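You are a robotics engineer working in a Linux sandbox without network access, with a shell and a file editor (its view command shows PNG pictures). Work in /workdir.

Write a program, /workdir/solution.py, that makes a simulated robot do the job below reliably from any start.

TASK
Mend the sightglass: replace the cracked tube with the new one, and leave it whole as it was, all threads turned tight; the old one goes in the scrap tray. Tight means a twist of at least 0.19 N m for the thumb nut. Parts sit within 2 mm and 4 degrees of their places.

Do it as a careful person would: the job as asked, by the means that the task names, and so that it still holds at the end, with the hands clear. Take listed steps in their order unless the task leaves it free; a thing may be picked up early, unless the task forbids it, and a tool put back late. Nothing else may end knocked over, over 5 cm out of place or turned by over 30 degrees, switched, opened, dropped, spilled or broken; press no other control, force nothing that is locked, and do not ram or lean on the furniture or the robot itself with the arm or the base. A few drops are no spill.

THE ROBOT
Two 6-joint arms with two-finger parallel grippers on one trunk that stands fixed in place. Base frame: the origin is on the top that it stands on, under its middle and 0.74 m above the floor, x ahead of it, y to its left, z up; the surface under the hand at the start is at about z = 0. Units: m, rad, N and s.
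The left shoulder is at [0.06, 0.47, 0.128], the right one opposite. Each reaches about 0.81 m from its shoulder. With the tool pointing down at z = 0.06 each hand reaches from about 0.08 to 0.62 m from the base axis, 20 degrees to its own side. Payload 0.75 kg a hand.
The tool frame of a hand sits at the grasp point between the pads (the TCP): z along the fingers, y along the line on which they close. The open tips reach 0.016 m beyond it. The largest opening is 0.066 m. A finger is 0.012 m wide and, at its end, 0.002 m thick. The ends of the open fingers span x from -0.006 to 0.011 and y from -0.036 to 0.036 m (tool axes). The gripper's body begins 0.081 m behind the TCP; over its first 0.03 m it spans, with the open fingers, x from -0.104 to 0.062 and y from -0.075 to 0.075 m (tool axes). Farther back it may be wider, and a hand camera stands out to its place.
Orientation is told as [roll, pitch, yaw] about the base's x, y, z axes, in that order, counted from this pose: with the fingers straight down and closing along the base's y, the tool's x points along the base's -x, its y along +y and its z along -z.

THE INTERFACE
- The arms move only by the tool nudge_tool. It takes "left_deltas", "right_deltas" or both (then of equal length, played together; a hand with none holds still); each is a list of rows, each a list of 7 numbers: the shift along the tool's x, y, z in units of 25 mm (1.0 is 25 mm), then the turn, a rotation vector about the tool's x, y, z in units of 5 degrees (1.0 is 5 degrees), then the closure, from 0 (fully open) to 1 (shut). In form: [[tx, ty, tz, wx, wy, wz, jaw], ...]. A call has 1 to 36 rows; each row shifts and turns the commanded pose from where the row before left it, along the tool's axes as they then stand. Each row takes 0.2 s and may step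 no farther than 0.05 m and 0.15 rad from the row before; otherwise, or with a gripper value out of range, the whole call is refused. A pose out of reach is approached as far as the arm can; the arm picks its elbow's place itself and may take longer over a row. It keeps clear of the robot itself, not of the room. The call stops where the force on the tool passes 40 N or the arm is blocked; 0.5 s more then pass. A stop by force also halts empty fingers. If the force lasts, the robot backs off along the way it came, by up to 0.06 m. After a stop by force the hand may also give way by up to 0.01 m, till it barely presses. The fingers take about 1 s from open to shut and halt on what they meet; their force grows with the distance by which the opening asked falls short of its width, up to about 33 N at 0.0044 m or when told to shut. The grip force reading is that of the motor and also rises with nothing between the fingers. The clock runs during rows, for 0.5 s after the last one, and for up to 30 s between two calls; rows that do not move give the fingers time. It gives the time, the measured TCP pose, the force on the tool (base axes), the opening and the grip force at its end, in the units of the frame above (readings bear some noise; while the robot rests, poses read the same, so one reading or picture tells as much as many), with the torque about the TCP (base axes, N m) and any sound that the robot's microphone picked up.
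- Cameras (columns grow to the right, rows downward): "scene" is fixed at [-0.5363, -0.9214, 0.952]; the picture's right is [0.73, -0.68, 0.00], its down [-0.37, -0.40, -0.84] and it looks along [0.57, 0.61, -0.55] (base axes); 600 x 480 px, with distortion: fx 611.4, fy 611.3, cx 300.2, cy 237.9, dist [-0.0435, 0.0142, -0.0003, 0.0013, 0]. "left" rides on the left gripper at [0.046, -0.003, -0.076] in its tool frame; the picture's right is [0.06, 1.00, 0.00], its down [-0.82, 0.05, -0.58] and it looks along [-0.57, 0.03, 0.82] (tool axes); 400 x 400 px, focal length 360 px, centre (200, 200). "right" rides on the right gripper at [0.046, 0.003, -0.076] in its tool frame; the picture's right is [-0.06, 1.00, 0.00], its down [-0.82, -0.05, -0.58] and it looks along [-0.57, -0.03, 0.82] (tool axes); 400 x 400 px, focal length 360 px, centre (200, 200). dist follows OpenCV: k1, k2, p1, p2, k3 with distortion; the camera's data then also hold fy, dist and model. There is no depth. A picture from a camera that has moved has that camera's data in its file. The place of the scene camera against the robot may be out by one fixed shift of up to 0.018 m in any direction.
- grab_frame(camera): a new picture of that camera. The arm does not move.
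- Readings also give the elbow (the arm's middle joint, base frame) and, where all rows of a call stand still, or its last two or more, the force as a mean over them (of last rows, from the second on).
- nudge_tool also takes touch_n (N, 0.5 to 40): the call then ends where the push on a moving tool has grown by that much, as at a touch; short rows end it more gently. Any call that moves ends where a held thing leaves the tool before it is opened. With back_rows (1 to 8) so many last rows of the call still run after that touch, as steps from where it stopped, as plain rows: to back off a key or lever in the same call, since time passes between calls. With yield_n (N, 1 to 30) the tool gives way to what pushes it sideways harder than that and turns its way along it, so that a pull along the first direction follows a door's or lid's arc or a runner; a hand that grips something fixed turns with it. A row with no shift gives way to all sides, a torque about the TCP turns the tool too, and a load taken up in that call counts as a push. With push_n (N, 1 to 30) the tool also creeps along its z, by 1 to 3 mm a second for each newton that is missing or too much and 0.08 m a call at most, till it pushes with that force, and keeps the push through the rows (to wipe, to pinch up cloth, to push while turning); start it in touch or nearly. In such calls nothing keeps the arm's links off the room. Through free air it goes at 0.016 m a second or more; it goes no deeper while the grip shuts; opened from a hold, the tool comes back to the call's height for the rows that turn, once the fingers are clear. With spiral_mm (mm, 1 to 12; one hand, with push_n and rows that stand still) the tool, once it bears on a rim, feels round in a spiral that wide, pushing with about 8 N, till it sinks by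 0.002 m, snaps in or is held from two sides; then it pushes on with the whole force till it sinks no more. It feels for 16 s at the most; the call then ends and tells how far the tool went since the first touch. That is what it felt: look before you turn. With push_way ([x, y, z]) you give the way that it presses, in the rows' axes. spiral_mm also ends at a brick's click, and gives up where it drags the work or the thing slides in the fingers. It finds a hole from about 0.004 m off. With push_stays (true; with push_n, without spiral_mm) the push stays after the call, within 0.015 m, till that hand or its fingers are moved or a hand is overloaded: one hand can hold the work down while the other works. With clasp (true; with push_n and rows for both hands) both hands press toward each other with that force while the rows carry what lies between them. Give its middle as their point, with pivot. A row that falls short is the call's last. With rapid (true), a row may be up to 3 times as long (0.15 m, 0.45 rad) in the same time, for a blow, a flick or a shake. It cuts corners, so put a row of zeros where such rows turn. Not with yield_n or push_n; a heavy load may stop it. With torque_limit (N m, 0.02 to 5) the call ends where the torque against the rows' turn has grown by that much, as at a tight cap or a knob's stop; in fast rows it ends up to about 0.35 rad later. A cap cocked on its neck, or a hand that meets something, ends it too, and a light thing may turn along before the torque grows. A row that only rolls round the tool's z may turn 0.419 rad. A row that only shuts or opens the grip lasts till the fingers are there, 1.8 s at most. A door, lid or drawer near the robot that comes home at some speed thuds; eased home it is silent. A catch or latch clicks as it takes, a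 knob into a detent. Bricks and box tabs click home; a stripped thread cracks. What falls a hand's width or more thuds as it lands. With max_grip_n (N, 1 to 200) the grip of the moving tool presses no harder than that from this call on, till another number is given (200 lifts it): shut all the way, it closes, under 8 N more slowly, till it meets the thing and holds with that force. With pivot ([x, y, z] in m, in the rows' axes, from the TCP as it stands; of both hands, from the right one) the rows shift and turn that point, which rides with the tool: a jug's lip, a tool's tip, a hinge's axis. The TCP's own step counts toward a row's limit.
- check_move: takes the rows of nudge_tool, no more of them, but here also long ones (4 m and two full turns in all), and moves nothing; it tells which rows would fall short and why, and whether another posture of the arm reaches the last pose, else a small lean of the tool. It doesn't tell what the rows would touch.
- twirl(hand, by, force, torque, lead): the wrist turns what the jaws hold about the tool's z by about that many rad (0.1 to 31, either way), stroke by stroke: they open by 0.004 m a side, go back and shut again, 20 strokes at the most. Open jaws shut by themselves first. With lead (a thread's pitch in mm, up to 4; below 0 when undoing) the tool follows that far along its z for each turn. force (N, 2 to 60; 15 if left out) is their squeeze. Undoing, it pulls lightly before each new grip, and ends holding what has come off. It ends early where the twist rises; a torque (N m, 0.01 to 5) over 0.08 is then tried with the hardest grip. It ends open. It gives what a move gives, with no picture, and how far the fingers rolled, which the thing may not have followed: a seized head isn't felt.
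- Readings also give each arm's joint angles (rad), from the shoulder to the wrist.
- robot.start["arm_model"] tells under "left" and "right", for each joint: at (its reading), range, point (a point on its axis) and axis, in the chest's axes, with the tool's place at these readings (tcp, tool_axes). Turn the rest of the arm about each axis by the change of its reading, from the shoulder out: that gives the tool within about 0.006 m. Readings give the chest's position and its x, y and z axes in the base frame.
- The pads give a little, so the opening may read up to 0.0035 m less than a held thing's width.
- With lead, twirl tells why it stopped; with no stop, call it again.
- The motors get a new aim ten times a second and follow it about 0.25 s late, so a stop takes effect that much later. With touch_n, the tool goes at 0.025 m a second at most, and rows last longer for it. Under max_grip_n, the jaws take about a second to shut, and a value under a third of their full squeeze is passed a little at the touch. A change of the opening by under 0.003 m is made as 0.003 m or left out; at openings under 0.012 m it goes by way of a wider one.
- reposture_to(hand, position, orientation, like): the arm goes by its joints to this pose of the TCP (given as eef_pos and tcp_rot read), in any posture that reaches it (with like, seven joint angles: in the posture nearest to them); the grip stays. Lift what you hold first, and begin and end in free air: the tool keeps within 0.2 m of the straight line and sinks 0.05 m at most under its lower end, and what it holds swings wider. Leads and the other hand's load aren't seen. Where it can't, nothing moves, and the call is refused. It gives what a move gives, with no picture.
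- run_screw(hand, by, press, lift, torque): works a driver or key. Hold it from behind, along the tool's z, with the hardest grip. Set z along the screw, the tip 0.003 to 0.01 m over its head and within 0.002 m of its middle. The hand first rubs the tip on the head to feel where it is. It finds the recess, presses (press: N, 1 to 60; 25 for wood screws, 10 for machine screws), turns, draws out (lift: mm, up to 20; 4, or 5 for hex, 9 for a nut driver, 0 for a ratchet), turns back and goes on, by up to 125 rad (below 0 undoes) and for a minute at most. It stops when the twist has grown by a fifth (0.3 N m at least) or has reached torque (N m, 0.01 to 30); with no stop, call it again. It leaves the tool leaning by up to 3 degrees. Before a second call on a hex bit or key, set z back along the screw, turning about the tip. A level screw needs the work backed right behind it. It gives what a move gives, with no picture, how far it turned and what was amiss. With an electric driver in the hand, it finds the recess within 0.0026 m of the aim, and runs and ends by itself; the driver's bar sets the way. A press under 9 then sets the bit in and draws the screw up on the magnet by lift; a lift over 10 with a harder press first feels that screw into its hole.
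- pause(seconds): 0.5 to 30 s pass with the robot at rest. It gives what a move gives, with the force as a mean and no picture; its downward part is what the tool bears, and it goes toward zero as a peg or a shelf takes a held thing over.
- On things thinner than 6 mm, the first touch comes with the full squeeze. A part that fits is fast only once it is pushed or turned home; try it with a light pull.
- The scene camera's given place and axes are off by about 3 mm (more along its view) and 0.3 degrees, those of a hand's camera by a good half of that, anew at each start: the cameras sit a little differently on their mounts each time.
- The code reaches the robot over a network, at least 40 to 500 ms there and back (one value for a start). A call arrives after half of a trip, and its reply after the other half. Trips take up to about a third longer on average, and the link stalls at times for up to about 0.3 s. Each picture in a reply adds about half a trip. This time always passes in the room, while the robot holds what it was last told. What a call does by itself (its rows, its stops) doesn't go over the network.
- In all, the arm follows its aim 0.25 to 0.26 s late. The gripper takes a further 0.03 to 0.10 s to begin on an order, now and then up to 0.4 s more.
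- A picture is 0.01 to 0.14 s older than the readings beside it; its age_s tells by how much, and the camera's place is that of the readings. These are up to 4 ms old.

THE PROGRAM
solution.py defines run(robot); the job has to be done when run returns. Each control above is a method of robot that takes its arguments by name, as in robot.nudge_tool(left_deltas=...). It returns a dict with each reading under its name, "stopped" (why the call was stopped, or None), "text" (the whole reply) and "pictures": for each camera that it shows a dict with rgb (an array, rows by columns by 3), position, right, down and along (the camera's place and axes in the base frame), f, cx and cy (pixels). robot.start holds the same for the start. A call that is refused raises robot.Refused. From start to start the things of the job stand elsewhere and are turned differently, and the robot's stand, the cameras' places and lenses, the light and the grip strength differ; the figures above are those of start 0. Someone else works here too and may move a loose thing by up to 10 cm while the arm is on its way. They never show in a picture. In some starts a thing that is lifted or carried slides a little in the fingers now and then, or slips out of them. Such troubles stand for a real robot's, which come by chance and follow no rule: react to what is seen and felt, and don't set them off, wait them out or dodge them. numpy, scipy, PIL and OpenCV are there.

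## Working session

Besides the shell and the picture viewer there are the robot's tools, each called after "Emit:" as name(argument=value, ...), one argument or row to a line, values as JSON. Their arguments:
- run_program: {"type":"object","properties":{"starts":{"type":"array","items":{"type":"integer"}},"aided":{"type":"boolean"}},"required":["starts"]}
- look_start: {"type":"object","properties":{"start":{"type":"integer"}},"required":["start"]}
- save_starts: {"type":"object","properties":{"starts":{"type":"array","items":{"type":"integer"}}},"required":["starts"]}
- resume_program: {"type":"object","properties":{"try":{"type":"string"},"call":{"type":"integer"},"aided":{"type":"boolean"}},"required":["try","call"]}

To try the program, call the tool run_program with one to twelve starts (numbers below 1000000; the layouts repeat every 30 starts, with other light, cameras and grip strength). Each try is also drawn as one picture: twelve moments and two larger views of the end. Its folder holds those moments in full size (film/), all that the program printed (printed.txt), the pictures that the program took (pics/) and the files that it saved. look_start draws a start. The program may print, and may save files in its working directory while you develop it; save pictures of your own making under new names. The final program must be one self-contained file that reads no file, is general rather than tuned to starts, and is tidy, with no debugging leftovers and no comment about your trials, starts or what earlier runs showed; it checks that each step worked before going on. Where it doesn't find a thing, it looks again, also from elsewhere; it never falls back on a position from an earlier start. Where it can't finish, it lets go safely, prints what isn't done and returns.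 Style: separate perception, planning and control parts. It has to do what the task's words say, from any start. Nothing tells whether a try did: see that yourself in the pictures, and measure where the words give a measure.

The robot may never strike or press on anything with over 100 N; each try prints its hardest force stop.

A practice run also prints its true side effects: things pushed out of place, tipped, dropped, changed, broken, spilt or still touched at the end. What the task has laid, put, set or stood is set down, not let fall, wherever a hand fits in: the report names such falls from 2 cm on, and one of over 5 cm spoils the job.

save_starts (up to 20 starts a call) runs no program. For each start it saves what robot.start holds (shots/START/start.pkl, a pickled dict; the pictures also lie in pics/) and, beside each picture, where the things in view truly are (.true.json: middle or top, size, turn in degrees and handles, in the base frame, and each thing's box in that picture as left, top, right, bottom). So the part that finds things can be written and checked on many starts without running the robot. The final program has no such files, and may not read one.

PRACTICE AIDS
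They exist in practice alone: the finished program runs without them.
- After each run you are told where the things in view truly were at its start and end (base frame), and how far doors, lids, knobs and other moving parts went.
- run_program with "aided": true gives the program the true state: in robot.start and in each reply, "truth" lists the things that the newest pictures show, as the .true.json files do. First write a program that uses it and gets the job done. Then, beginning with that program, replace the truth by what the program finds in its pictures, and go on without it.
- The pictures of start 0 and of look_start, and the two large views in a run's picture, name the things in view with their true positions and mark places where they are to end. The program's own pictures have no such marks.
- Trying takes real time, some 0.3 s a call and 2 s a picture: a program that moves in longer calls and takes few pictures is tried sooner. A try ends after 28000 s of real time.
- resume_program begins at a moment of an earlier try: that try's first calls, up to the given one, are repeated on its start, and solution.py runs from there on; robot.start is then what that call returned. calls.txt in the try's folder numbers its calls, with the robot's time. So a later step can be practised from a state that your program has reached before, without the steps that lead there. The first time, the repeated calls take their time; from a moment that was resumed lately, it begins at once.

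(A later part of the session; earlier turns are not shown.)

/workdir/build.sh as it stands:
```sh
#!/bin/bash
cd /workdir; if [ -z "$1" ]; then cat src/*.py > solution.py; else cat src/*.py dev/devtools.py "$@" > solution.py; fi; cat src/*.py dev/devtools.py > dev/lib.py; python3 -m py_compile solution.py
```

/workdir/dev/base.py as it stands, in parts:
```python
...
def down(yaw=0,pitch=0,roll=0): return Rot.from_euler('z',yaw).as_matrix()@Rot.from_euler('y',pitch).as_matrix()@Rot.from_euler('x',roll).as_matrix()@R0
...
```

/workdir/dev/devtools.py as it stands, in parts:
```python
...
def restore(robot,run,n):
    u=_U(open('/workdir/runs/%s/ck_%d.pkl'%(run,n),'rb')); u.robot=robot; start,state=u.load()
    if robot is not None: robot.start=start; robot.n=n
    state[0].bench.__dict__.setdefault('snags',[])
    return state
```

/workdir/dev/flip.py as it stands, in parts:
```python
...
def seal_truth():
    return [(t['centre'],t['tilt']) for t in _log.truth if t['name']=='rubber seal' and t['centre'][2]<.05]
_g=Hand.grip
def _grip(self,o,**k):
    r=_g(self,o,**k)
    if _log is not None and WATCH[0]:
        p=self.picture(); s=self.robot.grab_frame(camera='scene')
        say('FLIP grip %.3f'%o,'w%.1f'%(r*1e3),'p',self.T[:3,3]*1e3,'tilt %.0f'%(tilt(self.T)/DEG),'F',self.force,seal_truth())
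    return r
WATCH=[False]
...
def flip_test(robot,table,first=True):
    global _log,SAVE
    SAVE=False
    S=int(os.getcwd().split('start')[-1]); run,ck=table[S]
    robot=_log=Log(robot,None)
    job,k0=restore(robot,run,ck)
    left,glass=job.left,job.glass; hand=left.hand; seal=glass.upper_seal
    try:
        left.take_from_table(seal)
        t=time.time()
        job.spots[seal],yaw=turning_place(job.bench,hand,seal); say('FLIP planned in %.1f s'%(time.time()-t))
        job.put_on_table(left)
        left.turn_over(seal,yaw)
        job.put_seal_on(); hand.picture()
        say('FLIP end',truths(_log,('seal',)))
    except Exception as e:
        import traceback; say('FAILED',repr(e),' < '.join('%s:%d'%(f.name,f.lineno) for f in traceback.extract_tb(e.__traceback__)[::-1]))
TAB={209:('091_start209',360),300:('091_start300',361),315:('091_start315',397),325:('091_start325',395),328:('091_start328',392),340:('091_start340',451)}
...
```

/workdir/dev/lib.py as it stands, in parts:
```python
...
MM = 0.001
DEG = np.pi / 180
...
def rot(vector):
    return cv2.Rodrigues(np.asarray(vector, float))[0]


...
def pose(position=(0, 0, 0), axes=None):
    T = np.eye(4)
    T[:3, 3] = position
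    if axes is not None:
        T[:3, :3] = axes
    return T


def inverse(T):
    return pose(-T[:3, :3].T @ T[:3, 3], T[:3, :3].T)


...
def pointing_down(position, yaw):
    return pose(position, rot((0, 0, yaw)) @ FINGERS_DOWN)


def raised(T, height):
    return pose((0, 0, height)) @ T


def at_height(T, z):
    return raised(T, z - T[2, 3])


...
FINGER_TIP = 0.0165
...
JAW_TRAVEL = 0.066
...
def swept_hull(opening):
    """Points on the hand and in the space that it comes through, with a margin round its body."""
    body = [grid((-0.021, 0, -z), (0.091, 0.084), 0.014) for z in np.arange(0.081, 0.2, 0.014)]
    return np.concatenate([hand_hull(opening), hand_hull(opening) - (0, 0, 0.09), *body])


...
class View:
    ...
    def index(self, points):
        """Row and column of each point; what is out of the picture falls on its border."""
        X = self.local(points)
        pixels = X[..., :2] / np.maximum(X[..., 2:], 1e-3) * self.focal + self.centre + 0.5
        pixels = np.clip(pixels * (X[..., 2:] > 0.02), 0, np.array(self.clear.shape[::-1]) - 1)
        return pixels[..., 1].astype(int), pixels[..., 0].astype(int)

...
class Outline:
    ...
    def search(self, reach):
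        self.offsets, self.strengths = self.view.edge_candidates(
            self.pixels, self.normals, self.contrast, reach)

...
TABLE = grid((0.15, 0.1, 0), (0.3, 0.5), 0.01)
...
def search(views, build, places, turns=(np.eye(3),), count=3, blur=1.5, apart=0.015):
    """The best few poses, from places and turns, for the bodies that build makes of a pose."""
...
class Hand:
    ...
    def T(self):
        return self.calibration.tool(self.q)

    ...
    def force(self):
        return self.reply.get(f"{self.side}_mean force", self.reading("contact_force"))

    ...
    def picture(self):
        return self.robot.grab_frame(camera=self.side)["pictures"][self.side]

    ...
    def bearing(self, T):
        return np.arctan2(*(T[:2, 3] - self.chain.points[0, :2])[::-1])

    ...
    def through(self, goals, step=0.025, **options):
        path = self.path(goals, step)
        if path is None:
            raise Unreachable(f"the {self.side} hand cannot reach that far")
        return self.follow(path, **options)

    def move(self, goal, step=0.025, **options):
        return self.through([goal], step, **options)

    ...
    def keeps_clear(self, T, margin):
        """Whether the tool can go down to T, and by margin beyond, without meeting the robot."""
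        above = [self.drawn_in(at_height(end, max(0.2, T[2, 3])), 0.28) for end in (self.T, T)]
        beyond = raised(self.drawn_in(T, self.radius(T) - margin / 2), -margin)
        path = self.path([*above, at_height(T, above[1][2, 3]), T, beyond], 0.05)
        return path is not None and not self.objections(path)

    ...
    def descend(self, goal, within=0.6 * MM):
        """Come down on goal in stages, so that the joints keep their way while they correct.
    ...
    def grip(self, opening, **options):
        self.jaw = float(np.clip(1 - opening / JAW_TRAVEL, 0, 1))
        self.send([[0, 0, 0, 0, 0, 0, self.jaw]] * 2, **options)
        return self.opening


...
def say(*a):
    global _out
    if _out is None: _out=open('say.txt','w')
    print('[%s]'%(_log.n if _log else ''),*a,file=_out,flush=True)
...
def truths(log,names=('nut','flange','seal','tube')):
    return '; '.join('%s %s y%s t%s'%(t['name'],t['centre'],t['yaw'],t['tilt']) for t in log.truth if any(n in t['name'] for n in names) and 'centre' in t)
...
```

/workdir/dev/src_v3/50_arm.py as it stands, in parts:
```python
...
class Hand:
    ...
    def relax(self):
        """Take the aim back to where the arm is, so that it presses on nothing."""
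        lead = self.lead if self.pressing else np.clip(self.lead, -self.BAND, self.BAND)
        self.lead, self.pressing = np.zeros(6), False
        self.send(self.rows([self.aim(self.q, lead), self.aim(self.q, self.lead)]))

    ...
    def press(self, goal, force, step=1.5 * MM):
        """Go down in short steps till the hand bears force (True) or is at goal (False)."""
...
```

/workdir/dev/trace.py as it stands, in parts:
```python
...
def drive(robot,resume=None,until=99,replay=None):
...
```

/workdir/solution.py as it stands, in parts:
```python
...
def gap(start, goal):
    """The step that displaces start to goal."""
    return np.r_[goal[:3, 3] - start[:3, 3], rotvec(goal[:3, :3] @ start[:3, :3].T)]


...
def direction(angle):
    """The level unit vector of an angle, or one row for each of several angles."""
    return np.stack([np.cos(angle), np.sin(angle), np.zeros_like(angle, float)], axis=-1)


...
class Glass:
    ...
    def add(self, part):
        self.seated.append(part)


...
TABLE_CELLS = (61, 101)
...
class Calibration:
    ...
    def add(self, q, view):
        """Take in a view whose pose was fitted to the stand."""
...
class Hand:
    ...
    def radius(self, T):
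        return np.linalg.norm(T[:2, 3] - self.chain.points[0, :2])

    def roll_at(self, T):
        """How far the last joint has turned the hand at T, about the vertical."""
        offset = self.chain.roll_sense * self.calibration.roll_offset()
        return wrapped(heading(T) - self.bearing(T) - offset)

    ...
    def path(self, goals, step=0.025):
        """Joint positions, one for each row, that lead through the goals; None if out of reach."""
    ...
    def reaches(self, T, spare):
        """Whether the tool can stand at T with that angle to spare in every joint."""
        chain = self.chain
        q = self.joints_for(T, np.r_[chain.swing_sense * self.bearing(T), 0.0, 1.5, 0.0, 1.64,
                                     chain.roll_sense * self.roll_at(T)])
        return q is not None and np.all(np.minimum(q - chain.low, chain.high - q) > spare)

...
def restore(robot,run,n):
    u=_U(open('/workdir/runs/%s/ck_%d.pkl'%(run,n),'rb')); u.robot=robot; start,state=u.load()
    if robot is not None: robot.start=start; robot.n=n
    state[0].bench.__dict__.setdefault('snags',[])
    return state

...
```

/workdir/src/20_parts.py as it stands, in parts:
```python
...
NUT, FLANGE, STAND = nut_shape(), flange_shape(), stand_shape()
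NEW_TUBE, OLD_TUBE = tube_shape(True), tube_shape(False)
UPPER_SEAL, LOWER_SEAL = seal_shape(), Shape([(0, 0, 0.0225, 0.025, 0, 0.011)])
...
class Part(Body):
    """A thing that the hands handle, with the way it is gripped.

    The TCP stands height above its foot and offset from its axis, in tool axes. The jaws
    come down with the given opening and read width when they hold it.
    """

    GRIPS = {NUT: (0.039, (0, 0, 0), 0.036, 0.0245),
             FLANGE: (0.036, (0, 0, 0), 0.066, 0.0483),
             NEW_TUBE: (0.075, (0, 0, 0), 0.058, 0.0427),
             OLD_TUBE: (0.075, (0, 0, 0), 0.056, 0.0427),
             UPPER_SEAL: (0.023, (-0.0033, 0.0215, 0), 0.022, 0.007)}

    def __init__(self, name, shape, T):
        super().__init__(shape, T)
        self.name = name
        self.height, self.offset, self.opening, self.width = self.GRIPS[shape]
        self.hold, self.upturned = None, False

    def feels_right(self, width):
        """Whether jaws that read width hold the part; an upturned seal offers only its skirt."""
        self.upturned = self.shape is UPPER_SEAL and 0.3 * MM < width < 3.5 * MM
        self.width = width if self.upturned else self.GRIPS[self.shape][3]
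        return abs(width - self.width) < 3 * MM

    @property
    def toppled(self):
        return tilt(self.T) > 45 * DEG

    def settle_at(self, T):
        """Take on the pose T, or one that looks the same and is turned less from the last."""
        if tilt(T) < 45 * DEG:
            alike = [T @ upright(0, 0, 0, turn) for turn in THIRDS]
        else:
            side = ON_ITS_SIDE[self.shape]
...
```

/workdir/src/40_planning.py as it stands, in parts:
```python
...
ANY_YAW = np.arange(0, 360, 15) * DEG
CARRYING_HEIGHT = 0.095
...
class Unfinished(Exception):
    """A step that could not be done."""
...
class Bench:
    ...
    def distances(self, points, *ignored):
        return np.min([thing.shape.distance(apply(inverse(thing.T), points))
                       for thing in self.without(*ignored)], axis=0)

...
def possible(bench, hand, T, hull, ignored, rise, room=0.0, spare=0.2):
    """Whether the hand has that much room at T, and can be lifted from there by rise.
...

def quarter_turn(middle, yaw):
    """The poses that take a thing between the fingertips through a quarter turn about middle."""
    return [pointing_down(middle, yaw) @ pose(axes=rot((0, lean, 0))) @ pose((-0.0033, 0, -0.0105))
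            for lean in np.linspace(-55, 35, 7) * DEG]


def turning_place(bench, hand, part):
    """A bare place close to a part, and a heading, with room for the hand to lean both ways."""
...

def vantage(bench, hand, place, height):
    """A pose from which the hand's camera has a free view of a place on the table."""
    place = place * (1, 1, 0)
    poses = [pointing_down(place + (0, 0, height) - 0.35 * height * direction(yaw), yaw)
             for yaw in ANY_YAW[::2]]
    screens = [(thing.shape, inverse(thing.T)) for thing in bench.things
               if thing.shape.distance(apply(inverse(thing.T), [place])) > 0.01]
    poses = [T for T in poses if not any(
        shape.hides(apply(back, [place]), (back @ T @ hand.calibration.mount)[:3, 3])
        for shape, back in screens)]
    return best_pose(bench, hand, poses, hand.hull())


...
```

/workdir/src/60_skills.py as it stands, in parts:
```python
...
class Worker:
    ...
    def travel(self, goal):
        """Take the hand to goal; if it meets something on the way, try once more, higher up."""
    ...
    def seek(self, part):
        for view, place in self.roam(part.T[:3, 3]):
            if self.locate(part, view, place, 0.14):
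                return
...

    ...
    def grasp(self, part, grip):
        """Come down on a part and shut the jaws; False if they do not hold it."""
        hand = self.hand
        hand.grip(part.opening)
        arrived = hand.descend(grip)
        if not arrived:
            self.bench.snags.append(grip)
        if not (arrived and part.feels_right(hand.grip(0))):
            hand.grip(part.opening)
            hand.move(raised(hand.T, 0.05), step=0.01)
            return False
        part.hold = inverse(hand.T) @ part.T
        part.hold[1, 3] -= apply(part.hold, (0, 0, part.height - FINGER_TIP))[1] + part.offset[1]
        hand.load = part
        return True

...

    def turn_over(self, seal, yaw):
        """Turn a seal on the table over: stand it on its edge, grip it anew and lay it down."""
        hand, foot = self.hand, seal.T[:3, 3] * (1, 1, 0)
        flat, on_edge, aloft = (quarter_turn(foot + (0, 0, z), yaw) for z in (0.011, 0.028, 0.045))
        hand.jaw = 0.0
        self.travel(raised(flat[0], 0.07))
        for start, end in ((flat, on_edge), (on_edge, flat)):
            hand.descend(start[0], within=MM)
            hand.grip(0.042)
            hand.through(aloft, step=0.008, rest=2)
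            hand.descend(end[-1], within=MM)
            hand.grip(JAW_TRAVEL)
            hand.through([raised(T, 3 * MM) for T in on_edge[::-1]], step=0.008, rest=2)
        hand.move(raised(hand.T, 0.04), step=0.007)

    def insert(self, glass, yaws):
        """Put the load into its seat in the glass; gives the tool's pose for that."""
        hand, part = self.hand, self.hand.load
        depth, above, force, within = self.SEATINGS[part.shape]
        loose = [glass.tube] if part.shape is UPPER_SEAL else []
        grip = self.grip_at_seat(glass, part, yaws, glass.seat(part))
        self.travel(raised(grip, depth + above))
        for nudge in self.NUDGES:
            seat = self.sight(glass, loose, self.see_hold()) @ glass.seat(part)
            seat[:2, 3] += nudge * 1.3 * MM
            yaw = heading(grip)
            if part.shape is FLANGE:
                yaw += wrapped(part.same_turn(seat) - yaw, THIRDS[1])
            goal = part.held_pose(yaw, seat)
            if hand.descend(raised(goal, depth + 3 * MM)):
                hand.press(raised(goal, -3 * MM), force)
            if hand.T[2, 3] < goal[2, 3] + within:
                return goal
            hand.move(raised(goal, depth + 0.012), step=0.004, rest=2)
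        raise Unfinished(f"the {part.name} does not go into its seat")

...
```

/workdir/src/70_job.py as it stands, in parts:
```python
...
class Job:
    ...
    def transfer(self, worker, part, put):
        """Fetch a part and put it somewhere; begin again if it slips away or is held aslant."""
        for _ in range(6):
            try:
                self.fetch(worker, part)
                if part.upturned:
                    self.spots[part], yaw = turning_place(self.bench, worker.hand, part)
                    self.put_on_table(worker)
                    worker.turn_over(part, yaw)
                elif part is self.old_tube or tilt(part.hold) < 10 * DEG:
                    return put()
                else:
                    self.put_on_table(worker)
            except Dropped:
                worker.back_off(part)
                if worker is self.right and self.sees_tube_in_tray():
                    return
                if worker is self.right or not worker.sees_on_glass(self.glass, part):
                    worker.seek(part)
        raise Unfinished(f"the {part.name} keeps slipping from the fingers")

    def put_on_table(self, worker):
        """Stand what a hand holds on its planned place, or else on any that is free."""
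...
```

```bash
cd /workdir && python3 - <<'EOF'
import re
def sub(path, old, new):
    s = open(path).read()
    assert s.count(old) == 1, (path, old, s.count(old))
    open(path, "w").write(s.replace(old, new))
def between(path, a, b, new):
    s = open(path).read()
    i, j = s.index(a), s.index(b)
    open(path, "w").write(s[:i] + new + s[j:])

between("src/40_planning.py", "def quarter_turn(", "def vantage(bench", '''def quarter_turn(T, yaw, corner=(0, 0, FINGER_TIP)):
    """The poses that take a point of the fingertips through a quarter turn about the place of T."""
    return [pointing_down(T[:3, 3], yaw) @ pose(axes=rot((0, lean, 0))) @ inverse(pose(corner))
            for lean in np.linspace(-55, 35, 7) * DEG]


def turning_yaw(bench, hand, part, spot, room):
    """A heading at which the hand has room to turn a part at a spot over, or None."""
    hull = swept_hull(JAW_TRAVEL)
    for yaw in hand.bearing(spot) + ANY_YAW[::2]:
        poses = quarter_turn(at_height(spot, 0.012), yaw)[::3]
        if (all(possible(bench, hand, T, hull, [part], CARRYING_HEIGHT, room) for T in poses)
                and all(hand.keeps_clear(T, room) for T in poses)):
            return yaw
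    return None


def turning_spot(bench, hand, part):
    """A bare place close to a part, with room to turn it over."""
    places = TABLE[(bench.bare_within > 0.05) & (bench.distances(TABLE, part) > 0.06)][::3]
    for place in sorted(places, key=lambda place: np.linalg.norm(place - part.T[:3, 3])):
        if turning_yaw(bench, hand, part, pose(place), 0.02) is not None:
            return pose(place)
    raise Unfinished(f"there is no room to turn the {part.name} over")


''')
between("src/60_skills.py", "    def turn_over(", "    def insert(self", '''    def turn_over(self, seal):
        """Turn a seal on the table over: stand it on its edge, grip it anew and lay it down."""
        hand = self.hand
        self.seek(seal)
        yaw = turning_yaw(self.bench, hand, seal, seal.T, 0.008)
        if yaw is None:
            return
        flat, on_edge, aloft = (at_height(seal.T, z) for z in (0.0055, 0.025, 0.04))
        self.travel(quarter_turn(raised(aloft, 0.03), yaw)[-1])
        for start, end, x in ((flat, on_edge, 0.009), (on_edge, flat, -0.0035)):
            corner = (x, 0, 0.015)
            hand.through(quarter_turn(aloft, yaw, corner)[::-1], step=0.008)
            if hand.descend(quarter_turn(start, yaw, corner)[0], within=MM) and hand.grip(0) > 0.01:
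                hand.through(quarter_turn(aloft, yaw, corner), step=0.008)
                hand.descend(quarter_turn(end, yaw, corner)[-1], within=MM)
            hand.grip(JAW_TRAVEL)
        hand.move(raised(hand.T, 0.04), step=0.007)

''')
sub("src/70_job.py", '''                    self.spots[part], yaw = turning_place(self.bench, worker.hand, part)
                    self.put_on_table(worker)
                    worker.turn_over(part, yaw)
''', '''                    self.spots[part] = turning_spot(self.bench, worker.hand, part)
                    self.put_on_table(worker)
                    worker.turn_over(part)
''')
sub("dev/flip.py", "job.spots[seal],yaw=turning_place(", "job.spots[seal]=turning_spot(")
sub("dev/flip.py", "left.turn_over(seal,yaw)", "left.turn_over(seal)")
sub("dev/flip.py", "; s=self.robot.grab_frame(camera='scene')", "")
sub("dev/flip.py", '''    r=_g(self,o,**k)
''', '''    if _log is not None and WATCH[0] and o>.06: self.picture(); say('FLIP   before opening',seal_truth(),'F%.0f'%self.force[2])
    r=_g(self,o,**k)
''')
sub("dev/flip.py", ",'F',self.force,seal_truth())", ",seal_truth())")
EOF
./build.sh dev/trace.py dev/flip.py
```

```text
(no output)
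```

Emit:
resume_program(
  try="091_start328",
  call=392,
  aided=true,
)

```text
start 328: the program ran to its end; ended at 646 s after 12 calls; force stops 0; side effects: sg seal is still touched; picture: runs/096_start328/film.png
truly, at the start (base frame, m): new tube middle [0.183, 0.305, 0.038], turned -12.0 degrees; top flange middle [0.17, 0.11, 0.152], turned -90.0 degrees; thumb nut middle [0.214, 0.11, 0.164], turned -90.0 degrees; thumb nut middle [0.148, 0.148, 0.164], turned -90.0 degrees; thumb nut middle [0.148, 0.072, 0.164], turned -90.0 degrees; cracked tube middle [0.17, 0.11, 0.099], turned -90.0 degrees; scrap tray top [0.252, -0.155, 0.004], turned -124.0 degrees; leaflet middle [0.463, 0.228, 0.133], turned -92.0 degrees; scrap tray middle [0.252, -0.155, 0.02], turned -124.0 degrees
truly, at the end (base frame, m): rubber seal middle [0.17, 0.109, 0.064], turned -89.0 degrees; new tube middle [0.17, 0.11, 0.099], turned -27.0 degrees; rubber seal middle [0.277, 0.33, 0.02], turned -1.0 degrees; top flange middle [0.005, 0.23, 0.017], turned -105.0 degrees; thumb nut middle [-0.094, 0.29, 0.018], turned -61.0 degrees; thumb nut middle [-0.104, 0.189, 0.018], turned -37.0 degrees; thumb nut middle [0.288, 0.42, 0.018], turned 58.0 degrees; cracked tube middle [0.186, -0.054, 0.038], turned -91.0 degrees; scrap tray top [0.252, -0.155, 0.004], turned -124.0 degrees; leaflet middle [0.463, 0.228, 0.133], turned -92.0 degrees; can bell middle [-0.1, 0.09, 0.015], turned -77.0 degrees; scrap tray middle [0.252, -0.155, 0.02], turned -124.0 degrees
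```

```bash
cd /workdir && d=$(ls -d runs/* | tail -1); echo $d; grep -E "FLIP|FAILED|grasp|!!|NOTE|descend  False" $d/say.txt | cut -c1-160 | head -60
```

```text
runs/096_start328
[403] grasp ['upper seal'] True t645 p [252.51 343.79  22.29] yaw60  w7.0 Fz1 Tz-0.06 TRUE [0.276, 0.33] foot 0.0 tilt 180
[404] FAILED Unfinished('there is no room to turn the upper seal over') turning_spot:1064 < flip_test:2461
```

```bash
cd /workdir && cat > /tmp/room.py <<'EOF'
import importlib.util, sys
src=open('/workdir/solution.py').read(); exec(src)
import glob
seen=set()
for d in sorted(glob.glob('/workdir/runs/08[5-9]_*')+glob.glob('/workdir/runs/091_*')):
    S=int(d.split('start')[-1])%30
    try: ck=[int(l.split()[2]) for l in open(d+'/say.txt') if 'CHECKPOINT' in l and 'put_tube_in' in l][0]
    except Exception: continue
    if S in seen: continue
    seen.add(S)
    job,_=restore(None,os.path.basename(d),ck); bench,hand,seal=job.bench,job.left.hand,job.glass.upper_seal
    hand.keeps_clear=lambda T,m:True
    out=[]
    for bare,dist,room in ((.05,.06,.02),(.04,.05,.012),(.035,.045,.008)):
        P=TABLE[(bench.bare_within>bare)&(bench.distances(TABLE,seal)>dist)][::3]
        P=[p for p in P if .15<hand.radius(pose(p))<.56]
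        t=time.time()
        ok=[p for p in P if turning_yaw(bench,hand,seal,pose(p),room) is not None]
        out.append('%d/%d %.1fs'%(len(ok),len(P),time.time()-t)+(' r %.2f-%.2f'%(min(hand.radius(pose(p)) for p in ok),max(hand.radius(pose(p)) for p in ok)) if ok else ''))
    print(S,out,flush=True)
    if len(seen)>=10: break
EOF
timeout 550 python3 /tmp/room.py
```

```text
9 ['0/60 1.5s', '1/127 3.4s r 0.18-0.18', '3/182 5.3s r 0.18-0.21']
10 ['0/49 1.3s', '1/110 3.4s r 0.30-0.30', '1/161 5.2s r 0.30-0.30']
11 ['0/72 2.4s', '0/144 5.2s', '9/213 7.8s r 0.16-0.39']
12 ['0/56 1.6s', '0/109 3.4s', '0/153 5.0s']
13 ['0/37 1.1s', '0/105 3.5s', '2/156 5.5s r 0.21-0.22']
14 ['0/102 3.3s', '9/179 6.6s r 0.17-0.36', '18/239 8.9s r 0.17-0.36']
15 ['6/73 2.8s r 0.24-0.25', '18/148 5.8s r 0.18-0.27', '37/203 7.5s r 0.16-0.27']
16 ['6/141 4.4s r 0.17-0.26', '44/233 7.2s r 0.16-0.37', '98/305 9.2s r 0.16-0.38']
17 ['0/21 0.7s', '0/60 2.0s', '1/92 3.2s r 0.24-0.24']
18 ['0/20 0.5s', '0/75 2.1s', '1/118 3.5s r 0.23-0.23']
```

```bash
cd /workdir && cat > /tmp/room2.py <<'EOF'
src=open('/workdir/solution.py').read(); exec(src)
job,_=restore(None,'091_start328',392); bench,hand,seal=job.bench,job.left.hand,job.glass.upper_seal
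base=hand.chain.points[0]*(1,1,0)
for r in np.arange(.16,.58,.04):
    spot=pose(base+r*direction(-0.5)); row=''
    for d in ANY_YAW:
        P=quarter_turn(at_height(spot,.012),hand.bearing(spot)+d)[::3]
        ok=lambda rise,spare: all(abs(hand.roll_at(T))<2.7 and hand.reaches(raised(T,rise),spare) and hand.reaches(T,spare) for T in P)
        row+='#' if ok(.095,.2) else '+' if ok(.06,.08) else '.'
    print('%.2f'%r,row)
print([(type(t).__name__,getattr(t,'name',''),t.T[:2,3]) for t in bench.things])
B=bench.bare_within.reshape(TABLE_CELLS[::-1])
for row in B[::-3]: print(''.join(' .:+#'[min(4,int(v/.015+.5))] for v in row))
EOF
timeout 550 python3 /tmp/room2.py
```

```text
0.16 ...+####++......++++++..
0.20 ..+######++....++####++.
0.24 ..+#######+...++######+.
0.28 ++########+...+########.
0.32 #+########+...+########+
0.36 ##########+...+########+
0.40 #########+.....+#######+
0.44 +++#####+.......+#####++
0.48 ...+####+.......+####+..
0.52 ....+##...........##+...
0.56 ......+...........+.....
[('Body', '', array([0., 0.])), ('Body', '', array([0.06, 0.47])), ('Body', '', array([ 0.06, -0.47])), ('Body', '', array([0.16, 0.11])), ('Body', '', array([0.16, 0.11])), ('Part', 'cracked tube', array([ 0.18, -0.05])), ('Part', 'upper seal', array([0.27, 0.33])), ('Part', 'top flange', array([-0.  ,  0.23])), ('Part', 'thumb nut', array([-0.1 ,  0.29])), ('Part', 'thumb nut', array([-0.11,  0.19])), ('Part', 'thumb nut', array([0.28, 0.42])), ('Body', '', array([0.46, 0.23])), ('Body', '', array([ 0.25, -0.15])), ('Body', '', array([-0.11,  0.09])), ('Part', 'new tube', array([0.16, 0.11]))]
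                   ....              ..............          
                                 ....::++++++++:..           
                                 ..:++########+::............
                                 ..:++###########+++++++++:..
                                ...:++############++++++++:..
                                ..:++###########+::..........
..                              ..:++##########++:..         
..::::.......                ...::++###########++:..         
..:++#+++++::....... ........::+++#############++:..         
..:++#######++++++:::::+++++::....::+##########++:..         
..:++#####################++:......:++#########++:..         
..:++#######################++++++++##########++:..          
..:++#########################################++:..          
..:++##################++:::::::::::::::++###++:..           
..:++################++:...           ...:++##+::..          
..:++++++++##########++:..             ..:++#++:..           
..........:++########++:..             ..:++#++:..           
..      ..:++++++++++++:..             ...:++++:..           
...    ...::..........::..              ..:++#+::..          
..:::::::..           ..:...............::++##++:..          
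..:++++:...          ..:+++++++++++++++++######++::..........
..:+++:..           ...:++########++++::::::++++###+++++++:..
..:+++:..         ...:++########+::.....  .....::++#####++:..
..:+++::..        ...:++######++:...           ...::+###++:..
..:++++:..       ..::+######++::..               ...:++#++:..
..:++++:..       ..:++#####+::..                  ..:++#++:..
..:+++:..       ...:++####++:..                  ...:++#++:..
..:+++:..       ..:++######+::...              ...:++###++:..
..:+::..        ..:++########++:::....       ..::++#####++:..
..:...          ..:++############+++::.......::++#######++:..
..:...         ..::+##################++++++++##########++:..
..::..         ..::::::::::+++##########################++:..
..:+:::::.......         ....::+++++++++++++++++++++++++++:..
..............               ................................
```

```bash
cd /workdir && python3 - <<'EOF'
def between(path, a, b, new):
    s = open(path).read()
    i, j = s.index(a), s.index(b)
    open(path, "w").write(s[:i] + new + s[j:])
between("src/40_planning.py", "def turning_yaw(", "def vantage(bench", '''def turning_yaw(bench, hand, part, spot, room):
    """A heading at which the hand has that much room to turn a part at a spot over, or None."""
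    hull = swept_hull(JAW_TRAVEL)
    for yaw in hand.bearing(spot) + ANY_YAW[::2]:
        poses = quarter_turn(at_height(spot, 0.006), yaw)[::3]
        if (all(possible(bench, hand, T, hull, [part], 0.06, room, 0.1 + 5 * room) for T in poses)
                and all(hand.keeps_clear(T, room) for T in poses)):
            return yaw
    return None


def turning_spot(bench, hand, part):
    """A bare place close to a part, with room to turn it over."""
    places = TABLE[(bench.bare_within > 0.035) & (bench.distances(TABLE, part) > 0.045)][::2]
    spots = [pose(place) for place in places if 0.19 < hand.radius(pose(place)) < 0.5]
    spots.sort(key=lambda spot: np.linalg.norm(gap(spot, part.T)[:3]))
    for room, spot in product((0.015, 0.005), spots):
        if turning_yaw(bench, hand, part, spot, room) is not None:
            return spot
    raise Unfinished(f"there is no room to turn the {part.name} over")


''')
s=open("src/60_skills.py").read().replace("seal, seal.T, 0.008)","seal, seal.T, 0.0)"); open("src/60_skills.py","w").write(s)
EOF
./build.sh dev/trace.py dev/flip.py
cat > /tmp/room.py <<'EOF'
src=open('/workdir/solution.py').read(); exec(src)
import glob
seen=set()
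for d in sorted(glob.glob('/workdir/runs/08[3-9]_*')+glob.glob('/workdir/runs/091_*')):
    S=int(d.split('start')[-1])%30
    try: ck=[int(l.split()[2]) for l in open(d+'/say.txt') if 'CHECKPOINT' in l and 'put_tube_in' in l][0]
    except Exception: continue
    if S in seen: continue
    seen.add(S)
    job,_=restore(None,os.path.basename(d),ck); bench,hand,seal=job.bench,job.left.hand,job.glass.upper_seal
    hand.keeps_clear=lambda T,m:True
    t=time.time()
    try:
        T=turning_spot(bench,hand,seal); y=turning_yaw(bench,hand,seal,T,.015)
        print(S,d[-12:],ck,T[:2,3],'r %.2f'%hand.radius(T),'roomy' if y is not None else 'tight','%.0fs'%(time.time()-t),flush=True)
    except Unfinished: print(S,d[-12:],'NONE','%.0fs'%(time.time()-t),flush=True)
EOF
timeout 560 python3 /tmp/room.py
```

```text
9 086_start339 354 [0.26 0.57] r 0.22 tight 8s
10 086_start340 388 [0.35 0.57] r 0.31 roomy 5s
11 086_start341 353 [0.31 0.18] r 0.38 tight 9s
12 086_start342 NONE 7s
13 086_start343 378 [-0.08  0.28] r 0.24 tight 4s
14 086_start344 358 [0.25 0.42] r 0.20 roomy 2s
15 086_start345 373 [0.24 0.54] r 0.19 roomy 4s
16 086_start346 410 [-0.1   0.15] r 0.36 roomy 3s
17 086_start347 348 [-0.07  0.3 ] r 0.21 tight 3s
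18 086_start348 350 [-0.11  0.32] r 0.23 tight 3s
19 086_start349 NONE 8s
20 086_start350 372 [-0.08  0.28] r 0.24 tight 5s
29 091_start209 360 [-0.09  0.28] r 0.24 tight 7s
0 091_start300 361 [0.26 0.39] r 0.22 roomy 1s
25 091_start325 395 [0.29 0.39] r 0.24 roomy 0s
28 091_start328 392 [0.31 0.47] r 0.25 roomy 3s
```

Emit:
resume_program(
  try="091_start328",
  call=392,
  aided=true,
)

```text
start 328: the program ran to its end; ended at 930 s after 228 calls; force stops 0; side effects: none; picture: runs/097_start328/film.png
truly, at the start (base frame, m): new tube middle [0.183, 0.305, 0.038], turned -12.0 degrees; top flange middle [0.17, 0.11, 0.152], turned -90.0 degrees; thumb nut middle [0.214, 0.11, 0.164], turned -90.0 degrees; thumb nut middle [0.148, 0.148, 0.164], turned -90.0 degrees; thumb nut middle [0.148, 0.072, 0.164], turned -90.0 degrees; cracked tube middle [0.17, 0.11, 0.099], turned -90.0 degrees; scrap tray top [0.252, -0.155, 0.004], turned -124.0 degrees; leaflet middle [0.463, 0.228, 0.133], turned -92.0 degrees; scrap tray middle [0.252, -0.155, 0.02], turned -124.0 degrees
truly, at the end (base frame, m): rubber seal middle [0.17, 0.109, 0.063], turned -89.0 degrees; new tube middle [0.17, 0.11, 0.099], turned -27.0 degrees; rubber seal middle [0.17, 0.11, 0.134], turned -78.0 degrees; top flange middle [0.005, 0.23, 0.017], turned -105.0 degrees; thumb nut middle [-0.094, 0.29, 0.018], turned -61.0 degrees; thumb nut middle [-0.104, 0.189, 0.018], turned -37.0 degrees; cracked tube middle [0.186, -0.054, 0.038], turned -91.0 degrees; scrap tray top [0.252, -0.155, 0.004], turned -124.0 degrees; leaflet middle [0.463, 0.228, 0.133], turned -92.0 degrees; can bell middle [-0.1, 0.09, 0.015], turned -77.0 degrees; scrap tray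 middle [0.252, -0.155, 0.02], turned -124.0 degrees
```

```bash
cd /workdir && d=$(ls -d runs/* | tail -1); echo $d; grep -E "FLIP|FAILED|grasp|!!|NOTE|descend  False" $d/say.txt | cut -c1-160 | head -60
```

```text
runs/097_start328
[404] grasp ['upper seal'] True t646 p [252.6  343.89  23.26] yaw60  w7.0 Fz1 Tz0.03 TRUE [0.276, 0.33] foot 0.0 tilt 179
[408] FLIP planned in 4.0 s
[429] FLIP begins [309.38 469.69   0.  ] r 0.25 []
[450] FLIP grip 0.000 w22.1 p [306.51 463.31  20.59] tilt 55 [([0.317, 0.469, 0.006], 180)]
[455] descend  False t712 p [316.54 482.3   33.43] yaw60 miss [-0.91 -0.56  1.31 -0.47  0.24  0.14] w22.1 Fz17 Tz0.00 
[456] FLIP   before opening [([0.316, 0.47, 0.025], 89)] F17
[458] FLIP grip 0.066 w65.8 p [317.9  484.37  29.94] tilt 34 [([0.31, 0.473, 0.024], 90)]
[468] FLIP grip 0.000 w21.1 p [301.05 458.04  28.3 ] tilt 55 [([0.316, 0.471, 0.024], 90)]
[474] descend  False t740 p [312.31 473.55  22.17] yaw60 miss [ 0.01 -0.46  2.38 -0.17 -0.02 -0.05] w21.1 Fz20 Tz-0.14 
[475] FLIP   before opening [([0.317, 0.471, 0.006], 1)] F19
[477] FLIP grip 0.066 w66.0 p [312.31 473.55  22.47] tilt 35 [([0.317, 0.471, 0.006], 0)]
[479] FLIP done [([0.317, 0.471, 0.006], 0)]
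[489] grasp ['upper seal'] True t759 p [292.36 483.82  19.59] yaw60  w5.7 Fz6 Tz-0.01 TRUE [0.315, 0.47] foot 0.0 tilt 0
[490] NOTE dropped upper seal [309.05 470.66  13.81] [([0.17, 0.109, 0.064], 0), ([0.317, 0.469, 0.019], 1)]
[498] NOTE on glass False [309.05 470.66   0.  ] tilt 8.537736462515939e-07
[513] grasp ['upper seal'] True t795 p [299.34 478.91  24.39] yaw60  w0.8 Fz0 Tz-0.01 TRUE [0.324, 0.464] foot 0.0 tilt 1
[539] FLIP begins [309.58 469.53   0.  ] r 0.25 []
[558] FLIP grip 0.000 w21.3 p [303.16 461.59  21.48] tilt 55 [([0.316, 0.47, 0.006], 0)]
[562] descend  False t854 p [314.71 479.64  36.02] yaw59 miss [-0.04 -1.41  3.89 -0.5   0.09  0.07] w21.3 Fz20 Tz0.05 
[563] FLIP   before opening [([0.313, 0.467, 0.024], 91)] F20
[565] FLIP grip 0.066 w66.0 p [314.62 482.72  29.89] tilt 35 [([0.313, 0.466, 0.024], 90)]
[574] FLIP grip 0.000 w21.5 p [299.3  454.74  29.89] tilt 55 [([0.314, 0.466, 0.024], 90)]
[580] descend  False t881 p [308.46 471.06  20.91] yaw59 miss [-1.08 -1.18  1.12 -0.58  0.11 -0.25] w21.5 Fz23 Tz-0.24 
[581] FLIP   before opening [([0.312, 0.467, 0.006], 179)] F22
[583] FLIP grip 0.066 w64.5 p [306.86 474.85  16.79] tilt 35 [([0.312, 0.467, 0.006], 180)]
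[585] FLIP done [([0.312, 0.467, 0.006], 180)]
[596] grasp ['upper seal'] True t900 p [288.94 480.06  23.64] yaw60  w6.0 Fz0 Tz-0.06 TRUE [0.312, 0.466] foot 0.0 tilt 179
[620] FLIP end rubber seal [0.17, 0.109, 0.063] y-89.0 t0; rubber seal [0.17, 0.11, 0.134] y-78.0 t180
```

```bash
cd /workdir && grep -h "grasp \['upper seal'\] True" runs/08[3-9]*/say.txt runs/09[01]*/say.txt | python3 -c "
import sys,re,numpy as np
R=[]
for l in sys.stdin:
    m=re.search(r'p \[(.*?)\].* w([\d.]+) ',l); p=[float(x) for x in m.group(1).split()]
    if p[2]<60: R.append((p[2],float(m.group(2))))
R=np.array(R); print(len(R),np.percentile(R[:,0],[0,5,50,95,100]),np.percentile(R[:,1],[0,5,50,95,100]))
"
python3 - <<'EOF'
import pickle
for d,a in (('086_start343',392),('091_start340',464)):
    f=open('/workdir/runs/%s/log.pkl'%d,'rb'); k=0
    while True:
        try: n,kw,r=pickle.load(f)
        except EOFError: break
        if n=='nudge_tool' and k>=a and r.get('left_width',1)<0.004 and kw.get('left_deltas',[[0]*7])[-1][6]==1: print(d,k,r['left_width'],r['left_grasp_force'],'left the tool' in r['text'])
        k+=1
EOF
grep -n "\.width" src/*.py
```

```text
086_start343 394 0.0 25.6 True
086_start343 421 0.0019 32.8 False
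086_start343 435 0.0016 33.1 False
086_start343 452 0.0008 33.4 False
086_start343 465 0.0005 33.2 False
086_start343 477 0.0008 32.8 False
086_start343 489 0.0005 32.2 False
086_start343 506 0.0024 33.2 False
086_start343 518 0.0024 33.0 False
091_start340 466 0.0 23.8 True
091_start340 489 0.0018 33.6 False
091_start340 506 0.002 32.8 False
091_start340 523 0.0022 33.0 False
091_start340 537 0.0022 32.6 False
091_start340 554 0.0018 32.9 False
091_start340 568 0.0012 33.0 False
091_start340 581 0.002 32.8 False
091_start340 598 0.002 33.1 False
src/20_parts.py:136:        self.height, self.offset, self.opening, self.width = self.GRIPS[shape]
src/20_parts.py:142:        self.width = width if self.upturned else self.GRIPS[self.shape][3]
src/20_parts.py:143:        return abs(width - self.width) < 3 * MM
src/50_arm.py:225:        if self.load and (self.opening < self.load.width / 3 or "left the tool" in reply["text"]):
src/60_skills.py:402:        turns = (hand.q[5] - before) / TURN if abs(hand.opening - nut.width) < 3 * MM else 0.0
src/60_skills.py:437:            if hand.reply["stopped"] or abs(hand.opening - nut.width) > 3 * MM:Traceback (most recent call last):
  File "<string>", line 5, in <module>
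    m=re.search(r'p \[(.*?)\].* w([\d.]+) ',l); p=[float(x) for x in m.group(1).split()]
                                                   ~~~~~^^^
ValueError: could not convert string to float: "'upper"
```

```bash
cd /workdir && grep -h "grasp \['upper seal'\] True" runs/08[3-9]*/say.txt runs/09[01]*/say.txt | python3 -c "
import sys,re,numpy as np
R=[]
for l in sys.stdin:
    m=re.search(r' p \[(.*?)\].* w([\d.]+) ',l); p=[float(x) for x in m.group(1).split()]
    if p[2]<60: R.append((p[2],float(m.group(2))))
R=np.array(R); print(len(R),np.percentile(R[:,0],[0,5,50,95,100]),np.percentile(R[:,1],[0,5,50,95,100]))
"
python3 - <<'EOF'
def sub(path, old, new):
    s = open(path).read()
    assert s.count(old) == 1, (path, old, s.count(old))
    open(path, "w").write(s.replace(old, new))
def between(path, a, b, new):
    s = open(path).read()
    i, j = s.index(a), s.index(b)
    open(path, "w").write(s[:i] + new + s[j:])
P="/workdir/src/"
between(P+"20_parts.py", "    The TCP stands height above", "    @property\n    def toppled", '''    The TCP stands height above its foot and offset from its axis, in tool axes. The jaws
    come down with the given opening and read between the two widths when they hold it.
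    """

    GRIPS = {NUT: (0.039, (0, 0, 0), 0.036, (0.0215, 0.0275)),
             FLANGE: (0.036, (0, 0, 0), 0.066, (0.0453, 0.0513)),
             NEW_TUBE: (0.075, (0, 0, 0), 0.058, (0.0397, 0.0457)),
             OLD_TUBE: (0.075, (0, 0, 0), 0.056, (0.0397, 0.0457)),
             UPPER_SEAL: (0.023, (-0.0033, 0.0215, 0), 0.022, (0.0006, 0.01))}

    def __init__(self, name, shape, T):
        super().__init__(shape, T)
        self.name = name
        self.height, self.offset, self.opening, self.widths = self.GRIPS[shape]
        self.hold = None

    def fills(self, opening):
        return self.widths[0] < opening < self.widths[1]

    def feels_upturned(self, opening):
        """Upside down, a seal offers the fingers only its thin skirt."""
        return self.shape is UPPER_SEAL and opening < 3.5 * MM

''')
sub(P+"50_arm.py", '''        if self.load and (self.opening < self.load.width / 3 or "left the tool" in reply["text"]):
''', '''        load = self.load
        if load and (self.opening < load.widths[0] / 3 or "left the tool" in reply["text"]):
''')
sub(P+"60_skills.py", "part.feels_right(hand.grip(0))", "part.fills(hand.grip(0))")
sub(P+"60_skills.py", "if abs(hand.opening - nut.width) < 3 * MM else", "if nut.fills(hand.opening) else")
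sub(P+"60_skills.py", "or abs(hand.opening - nut.width) > 3 * MM:", "or not nut.fills(hand.opening):")
sub(P+"60_skills.py", '''                hand.descend(quarter_turn(end, yaw, corner)[-1], within=MM)
''', '''                goal = quarter_turn(end, yaw, corner)[-1]
                if hand.descend(raised(goal, 6 * MM), within=MM):
                    hand.press(raised(goal, -2 * MM), 4)
                hand.relax()
''')
sub(P+"70_job.py", "if part.upturned:", "if part.feels_upturned(worker.hand.opening):")
s=open("/workdir/dev/devtools.py").read()
s=s.replace("    state[0].bench.__dict__.setdefault('snags',[])\n","    state[0].bench.__dict__.setdefault('snags',[])\n    for t in [*state[0].bench.things,state[0].new_tube]:\n        if isinstance(t,Part): t.widths=Part.GRIPS[t.shape][3]\n")
open("/workdir/dev/devtools.py","w").write(s)
EOF
grep -n "\.width\b" dev/*.py src/*.py | grep -v solution_v | head
```

```text
24 [20.84  21.21  22.56  24.991 25.09 ] [5.7   5.715 6.8   7.    7.   ]
dev/lib.py:337:        self.height, self.offset, self.opening, self.width = self.GRIPS[shape]
dev/lib.py:343:        self.width = width if self.upturned else self.GRIPS[self.shape][3]
dev/lib.py:344:        return abs(width - self.width) < 3 * MM
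dev/lib.py:1326:        if self.load and (self.opening < self.load.width / 3 or "left the tool" in reply["text"]):
dev/lib.py:1879:        turns = (hand.q[5] - before) / TURN if abs(hand.opening - nut.width) < 3 * MM else 0.0
dev/lib.py:1914:            if hand.reply["stopped"] or abs(hand.opening - nut.width) > 3 * MM:
dev/mont.py:5:    ims=[i.resize((int(i.width*scale),int(i.height*scale)),Image.BICUBIC) for i in ims]
dev/mont.py:6:    w=max(i.width for i in ims);h=max(i.height for i in ims)
```

```bash
cd /workdir && cat >> dev/flip.py <<'EOF'
REAL={343:('086_start343',378,394),340:('091_start340',451,466)}
def run(robot):
    S=int(os.getcwd().split('start')[-1])
    if S in REAL:
        r,ck,n=REAL[S]; job=drive(robot,(r,ck),7,(r,n)); say('FLIP end',truths(_log,('seal',)))
    else: flip_test(robot,TAB)
EOF
./build.sh dev/trace.py dev/flip.py; cat > dev/fl.sh <<'EOF'
for d in $(ls -d /workdir/runs/* | tail -${1:-1}); do echo == $d; grep -E "FLIP (b|  b|d|e|p)|FAILED|grasp|!!|NOTE|descend  False" $d/say.txt | cut -c1-150; done
EOF
chmod +x dev/fl.sh
```

```text
(no output)
```

Emit:
resume_program(
  try="086_start343",
  call=394,
  aided=true,
)

```text
start 343: the program ran to its end; ended at 1229 s after 336 calls; force stops 0; side effects: none; picture: runs/098_start343/film.png
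truly, at the start (base frame, m): new tube middle [0.054, 0.109, 0.038], turned 137.0 degrees; top flange middle [0.17, 0.11, 0.152], turned -90.0 degrees; thumb nut middle [0.214, 0.11, 0.164], turned -90.0 degrees; thumb nut middle [0.148, 0.148, 0.164], turned -90.0 degrees; thumb nut middle [0.148, 0.072, 0.164], turned -90.0 degrees; cracked tube middle [0.17, 0.11, 0.099], turned -90.0 degrees; scrap tray top [0.212, -0.172, 0.004], turned -71.0 degrees; leaflet middle [0.374, 0.402, 0.133], turned -96.0 degrees; scrap tray middle [0.212, -0.172, 0.02], turned -71.0 degrees
truly, at the end (base frame, m): rubber seal middle [0.169, 0.109, 0.063], turned -90.0 degrees; new tube middle [0.17, 0.109, 0.099], turned -145.0 degrees; rubber seal middle [0.169, 0.109, 0.134], turned -78.0 degrees; top flange middle [0.005, 0.229, 0.017], turned -75.0 degrees; thumb nut middle [-0.116, 0.207, 0.018], turned -47.0 degrees; thumb nut middle [0.338, 0.059, 0.018], turned -75.0 degrees; thumb nut middle [0.116, 0.248, 0.018], turned -49.0 degrees; cracked tube middle [0.187, -0.05, 0.038], turned -91.0 degrees; scrap tray top [0.212, -0.172, 0.004], turned -71.0 degrees; can bell middle [-0.1, 0.09, 0.015], turned -77.0 degrees; scrap tray middle [0.212, -0.172, 0.02], turned -71.0 degrees; leaflet middle [0.374, 0.402, 0.133], turned -96.0 degrees
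```

Emit:
resume_program(
  try="091_start340",
  call=466,
  aided=true,
)

```text
start 340: the program ran to its end; ended at 999 s after 186 calls; force stops 0; side effects: none; picture: runs/099_start340/film.png
truly, at the start (base frame, m): rubber seal middle [0.17, 0.06, 0.063], turned -90.0 degrees; new tube middle [0.166, 0.231, 0.038], turned 153.0 degrees; top flange middle [0.17, 0.06, 0.152], turned -90.0 degrees; thumb nut middle [0.214, 0.06, 0.164], turned -90.0 degrees; thumb nut middle [0.148, 0.098, 0.164], turned -90.0 degrees; thumb nut middle [0.148, 0.022, 0.164], turned -90.0 degrees; cracked tube middle [0.17, 0.06, 0.099], turned -90.0 degrees; scrap tray top [0.083, -0.248, 0.004], turned -77.0 degrees; leaflet middle [0.398, 0.253, 0.133], turned -95.0 degrees; scrap tray middle [0.083, -0.248, 0.02], turned -77.0 degrees
truly, at the end (base frame, m): rubber seal middle [0.17, 0.06, 0.063], turned -92.0 degrees; new tube middle [0.17, 0.06, 0.099], turned 166.0 degrees; rubber seal middle [0.17, 0.06, 0.134], turned 69.0 degrees; top flange middle [0.035, 0.23, 0.017], turned -89.0 degrees; thumb nut middle [0.225, 0.3, 0.018], turned 22.0 degrees; thumb nut middle [-0.065, 0.291, 0.018], turned -63.0 degrees; thumb nut middle [-0.115, 0.231, 0.018], turned -46.0 degrees; cracked tube middle [0.084, -0.059, 0.038], turned -119.0 degrees; scrap tray top [0.083, -0.248, 0.004], turned -77.0 degrees; leaflet middle [0.398, 0.253, 0.133], turned -95.0 degrees; can bell middle [-0.1, 0.04, 0.015], turned -77.0 degrees; scrap tray middle [0.083, -0.248, 0.02], turned -77.0 degrees
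```

```bash
cd /workdir && dev/fl.sh 2
```

```text
== /workdir/runs/098_start343
[390] grasp ['upper seal'] True t710 p [-89.92 281.45  22.07] yaw-135  w5.7 Fz0 Tz0.02 TRUE [-0.108, 0.297] foot 0.0 tilt 179
[394] NOTE dropped upper seal [ 49.61 138.31 137.81] [([0.084, 0.16, 0.006], 0)]
[402] NOTE on glass False [ 49.61 138.31   0.  ] tilt 0.0
[406] NOTE seek upper seal [ 49.61 138.31   0.  ] [ 83.53 163.27  -0.57]
[421] grasp ['upper seal'] True t760 p [ 75.6  179.57  22.49] yaw45  w1.1 Fz2 Tz-0.04 TRUE [0.085, 0.16] foot 0.0 tilt 0
[436] NOTE dropped upper seal [-79.14 281.6    9.55] [([-0.086, 0.279, 0.006], 0)]
[444] NOTE on glass False [-79.14 281.6    0.  ] tilt 0.0
[465] grasp ['upper seal'] False t834 p [-60.2  294.86  74.92] yaw-45  w21.9 Fz-7 Tz0.02 TRUE [-0.084, 0.278] foot 0.0 tilt 0
[475] grasp ['upper seal'] True t850 p [-57.91 294.57  21.49] yaw-45  w2.2 Fz4 Tz0.06 TRUE [-0.082, 0.279] foot 0.0 tilt 0
[500] FLIP begins [-80.12 279.44   0.  ] r 0.24 []
[517] FLIP   before opening [([-0.066, 0.264, 0.006], 0)] F3
[527] FLIP   before opening [([-0.066, 0.264, 0.006], 0)] F-6
[531] FLIP done [([-0.066, 0.264, 0.006], 0)]
[546] grasp ['upper seal'] True t953 p [-55.55 286.77  23.71] yaw0  w1.9 Fz-1 Tz-0.04 TRUE [-0.065, 0.262] foot 0.0 tilt 0
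[554]   hold upper seal [ 0.31 -1.18  2.61  0.17 -7.53 -0.01] NOTE slid
[572] FLIP begins [-79.63 279.96   0.  ] r 0.24 []
[589] FLIP   before opening [([-0.068, 0.261, 0.006], 0)] F3
[600] FLIP   before opening [([-0.068, 0.261, 0.006], 0)] F-4
[604] FLIP done [([-0.068, 0.261, 0.006], 0)]
[619] grasp ['upper seal'] True t1061 p [-63.81 284.38  23.68] yaw15  w1.6 Fz0 Tz-0.06 TRUE [-0.067, 0.26] foot 0.0 tilt 0
[646] FLIP begins [-80.21 280.62   0.  ] r 0.24 []
[669] FLIP   before opening [([-0.091, 0.282, 0.024], 91)] F2
[688] FLIP   before opening [([-0.093, 0.283, 0.006], 180)] F4
[692] FLIP done [([-0.093, 0.283, 0.006], 180)]
[703] grasp ['upper seal'] True t1188 p [-69.68 297.77  21.26] yaw-45  w6.5 Fz-1 Tz0.00 TRUE [-0.093, 0.284] foot 0.0 tilt 180
[730] FLIP end rubber seal [0.169, 0.109, 0.063] y-90.0 t0; rubber seal [0.169, 0.109, 0.134] y-78.0 t180
== /workdir/runs/099_start340
[462] grasp ['upper seal'] True t731 p [-65.98 162.16  22.19] yaw0  w6.8 Fz2 Tz0.03 TRUE [-0.065, 0.143] foot 0.0 tilt 179
[466] NOTE dropped upper seal [ -4.36  95.73 102.53] [([0.17, 0.06, 0.064], 0), ([-0.024, 0.172, 0.006], 0)]
[474] NOTE on glass False [-4.36 95.73  0.  ] tilt 0.0
[478] NOTE seek upper seal [-4.36 95.73  0.  ] [-25.73 171.74  -0.5 ]
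[488] grasp ['upper seal'] True t768 p [-45.41 157.01  21.58] yaw135  w2.0 Fz5 Tz0.02 TRUE [-0.022, 0.173] foot 0.0 tilt 0
[515] FLIP begins [270.24 519.51   0.  ] r 0.22 []
[543] FLIP   before opening [([0.274, 0.521, 0.024], 90)] F6
[565] FLIP   before opening [([0.273, 0.523, 0.006], 179)] F2
[569] FLIP done [([0.274, 0.523, 0.006], 180)]
[586] grasp ['upper seal'] False t913 p [258.43 542.88  70.82] yaw30  w22.0 Fz-8 Tz-0.01 TRUE [0.236, 0.465] foot 0.0 tilt 180
[594] NOTE seek upper seal [267.12 522.9   -0.61] [229.1  465.9   -0.02]
[609] grasp ['upper seal'] True t943 p [248.36 455.75  21.07] yaw-105  w6.2 Fz2 Tz-0.02 TRUE [0.235, 0.465] foot 0.0 tilt 180
[652] FLIP end rubber seal [0.17, 0.06, 0.063] y-92.0 t0; rubber seal [0.17, 0.06, 0.134] y69.0 t180
```

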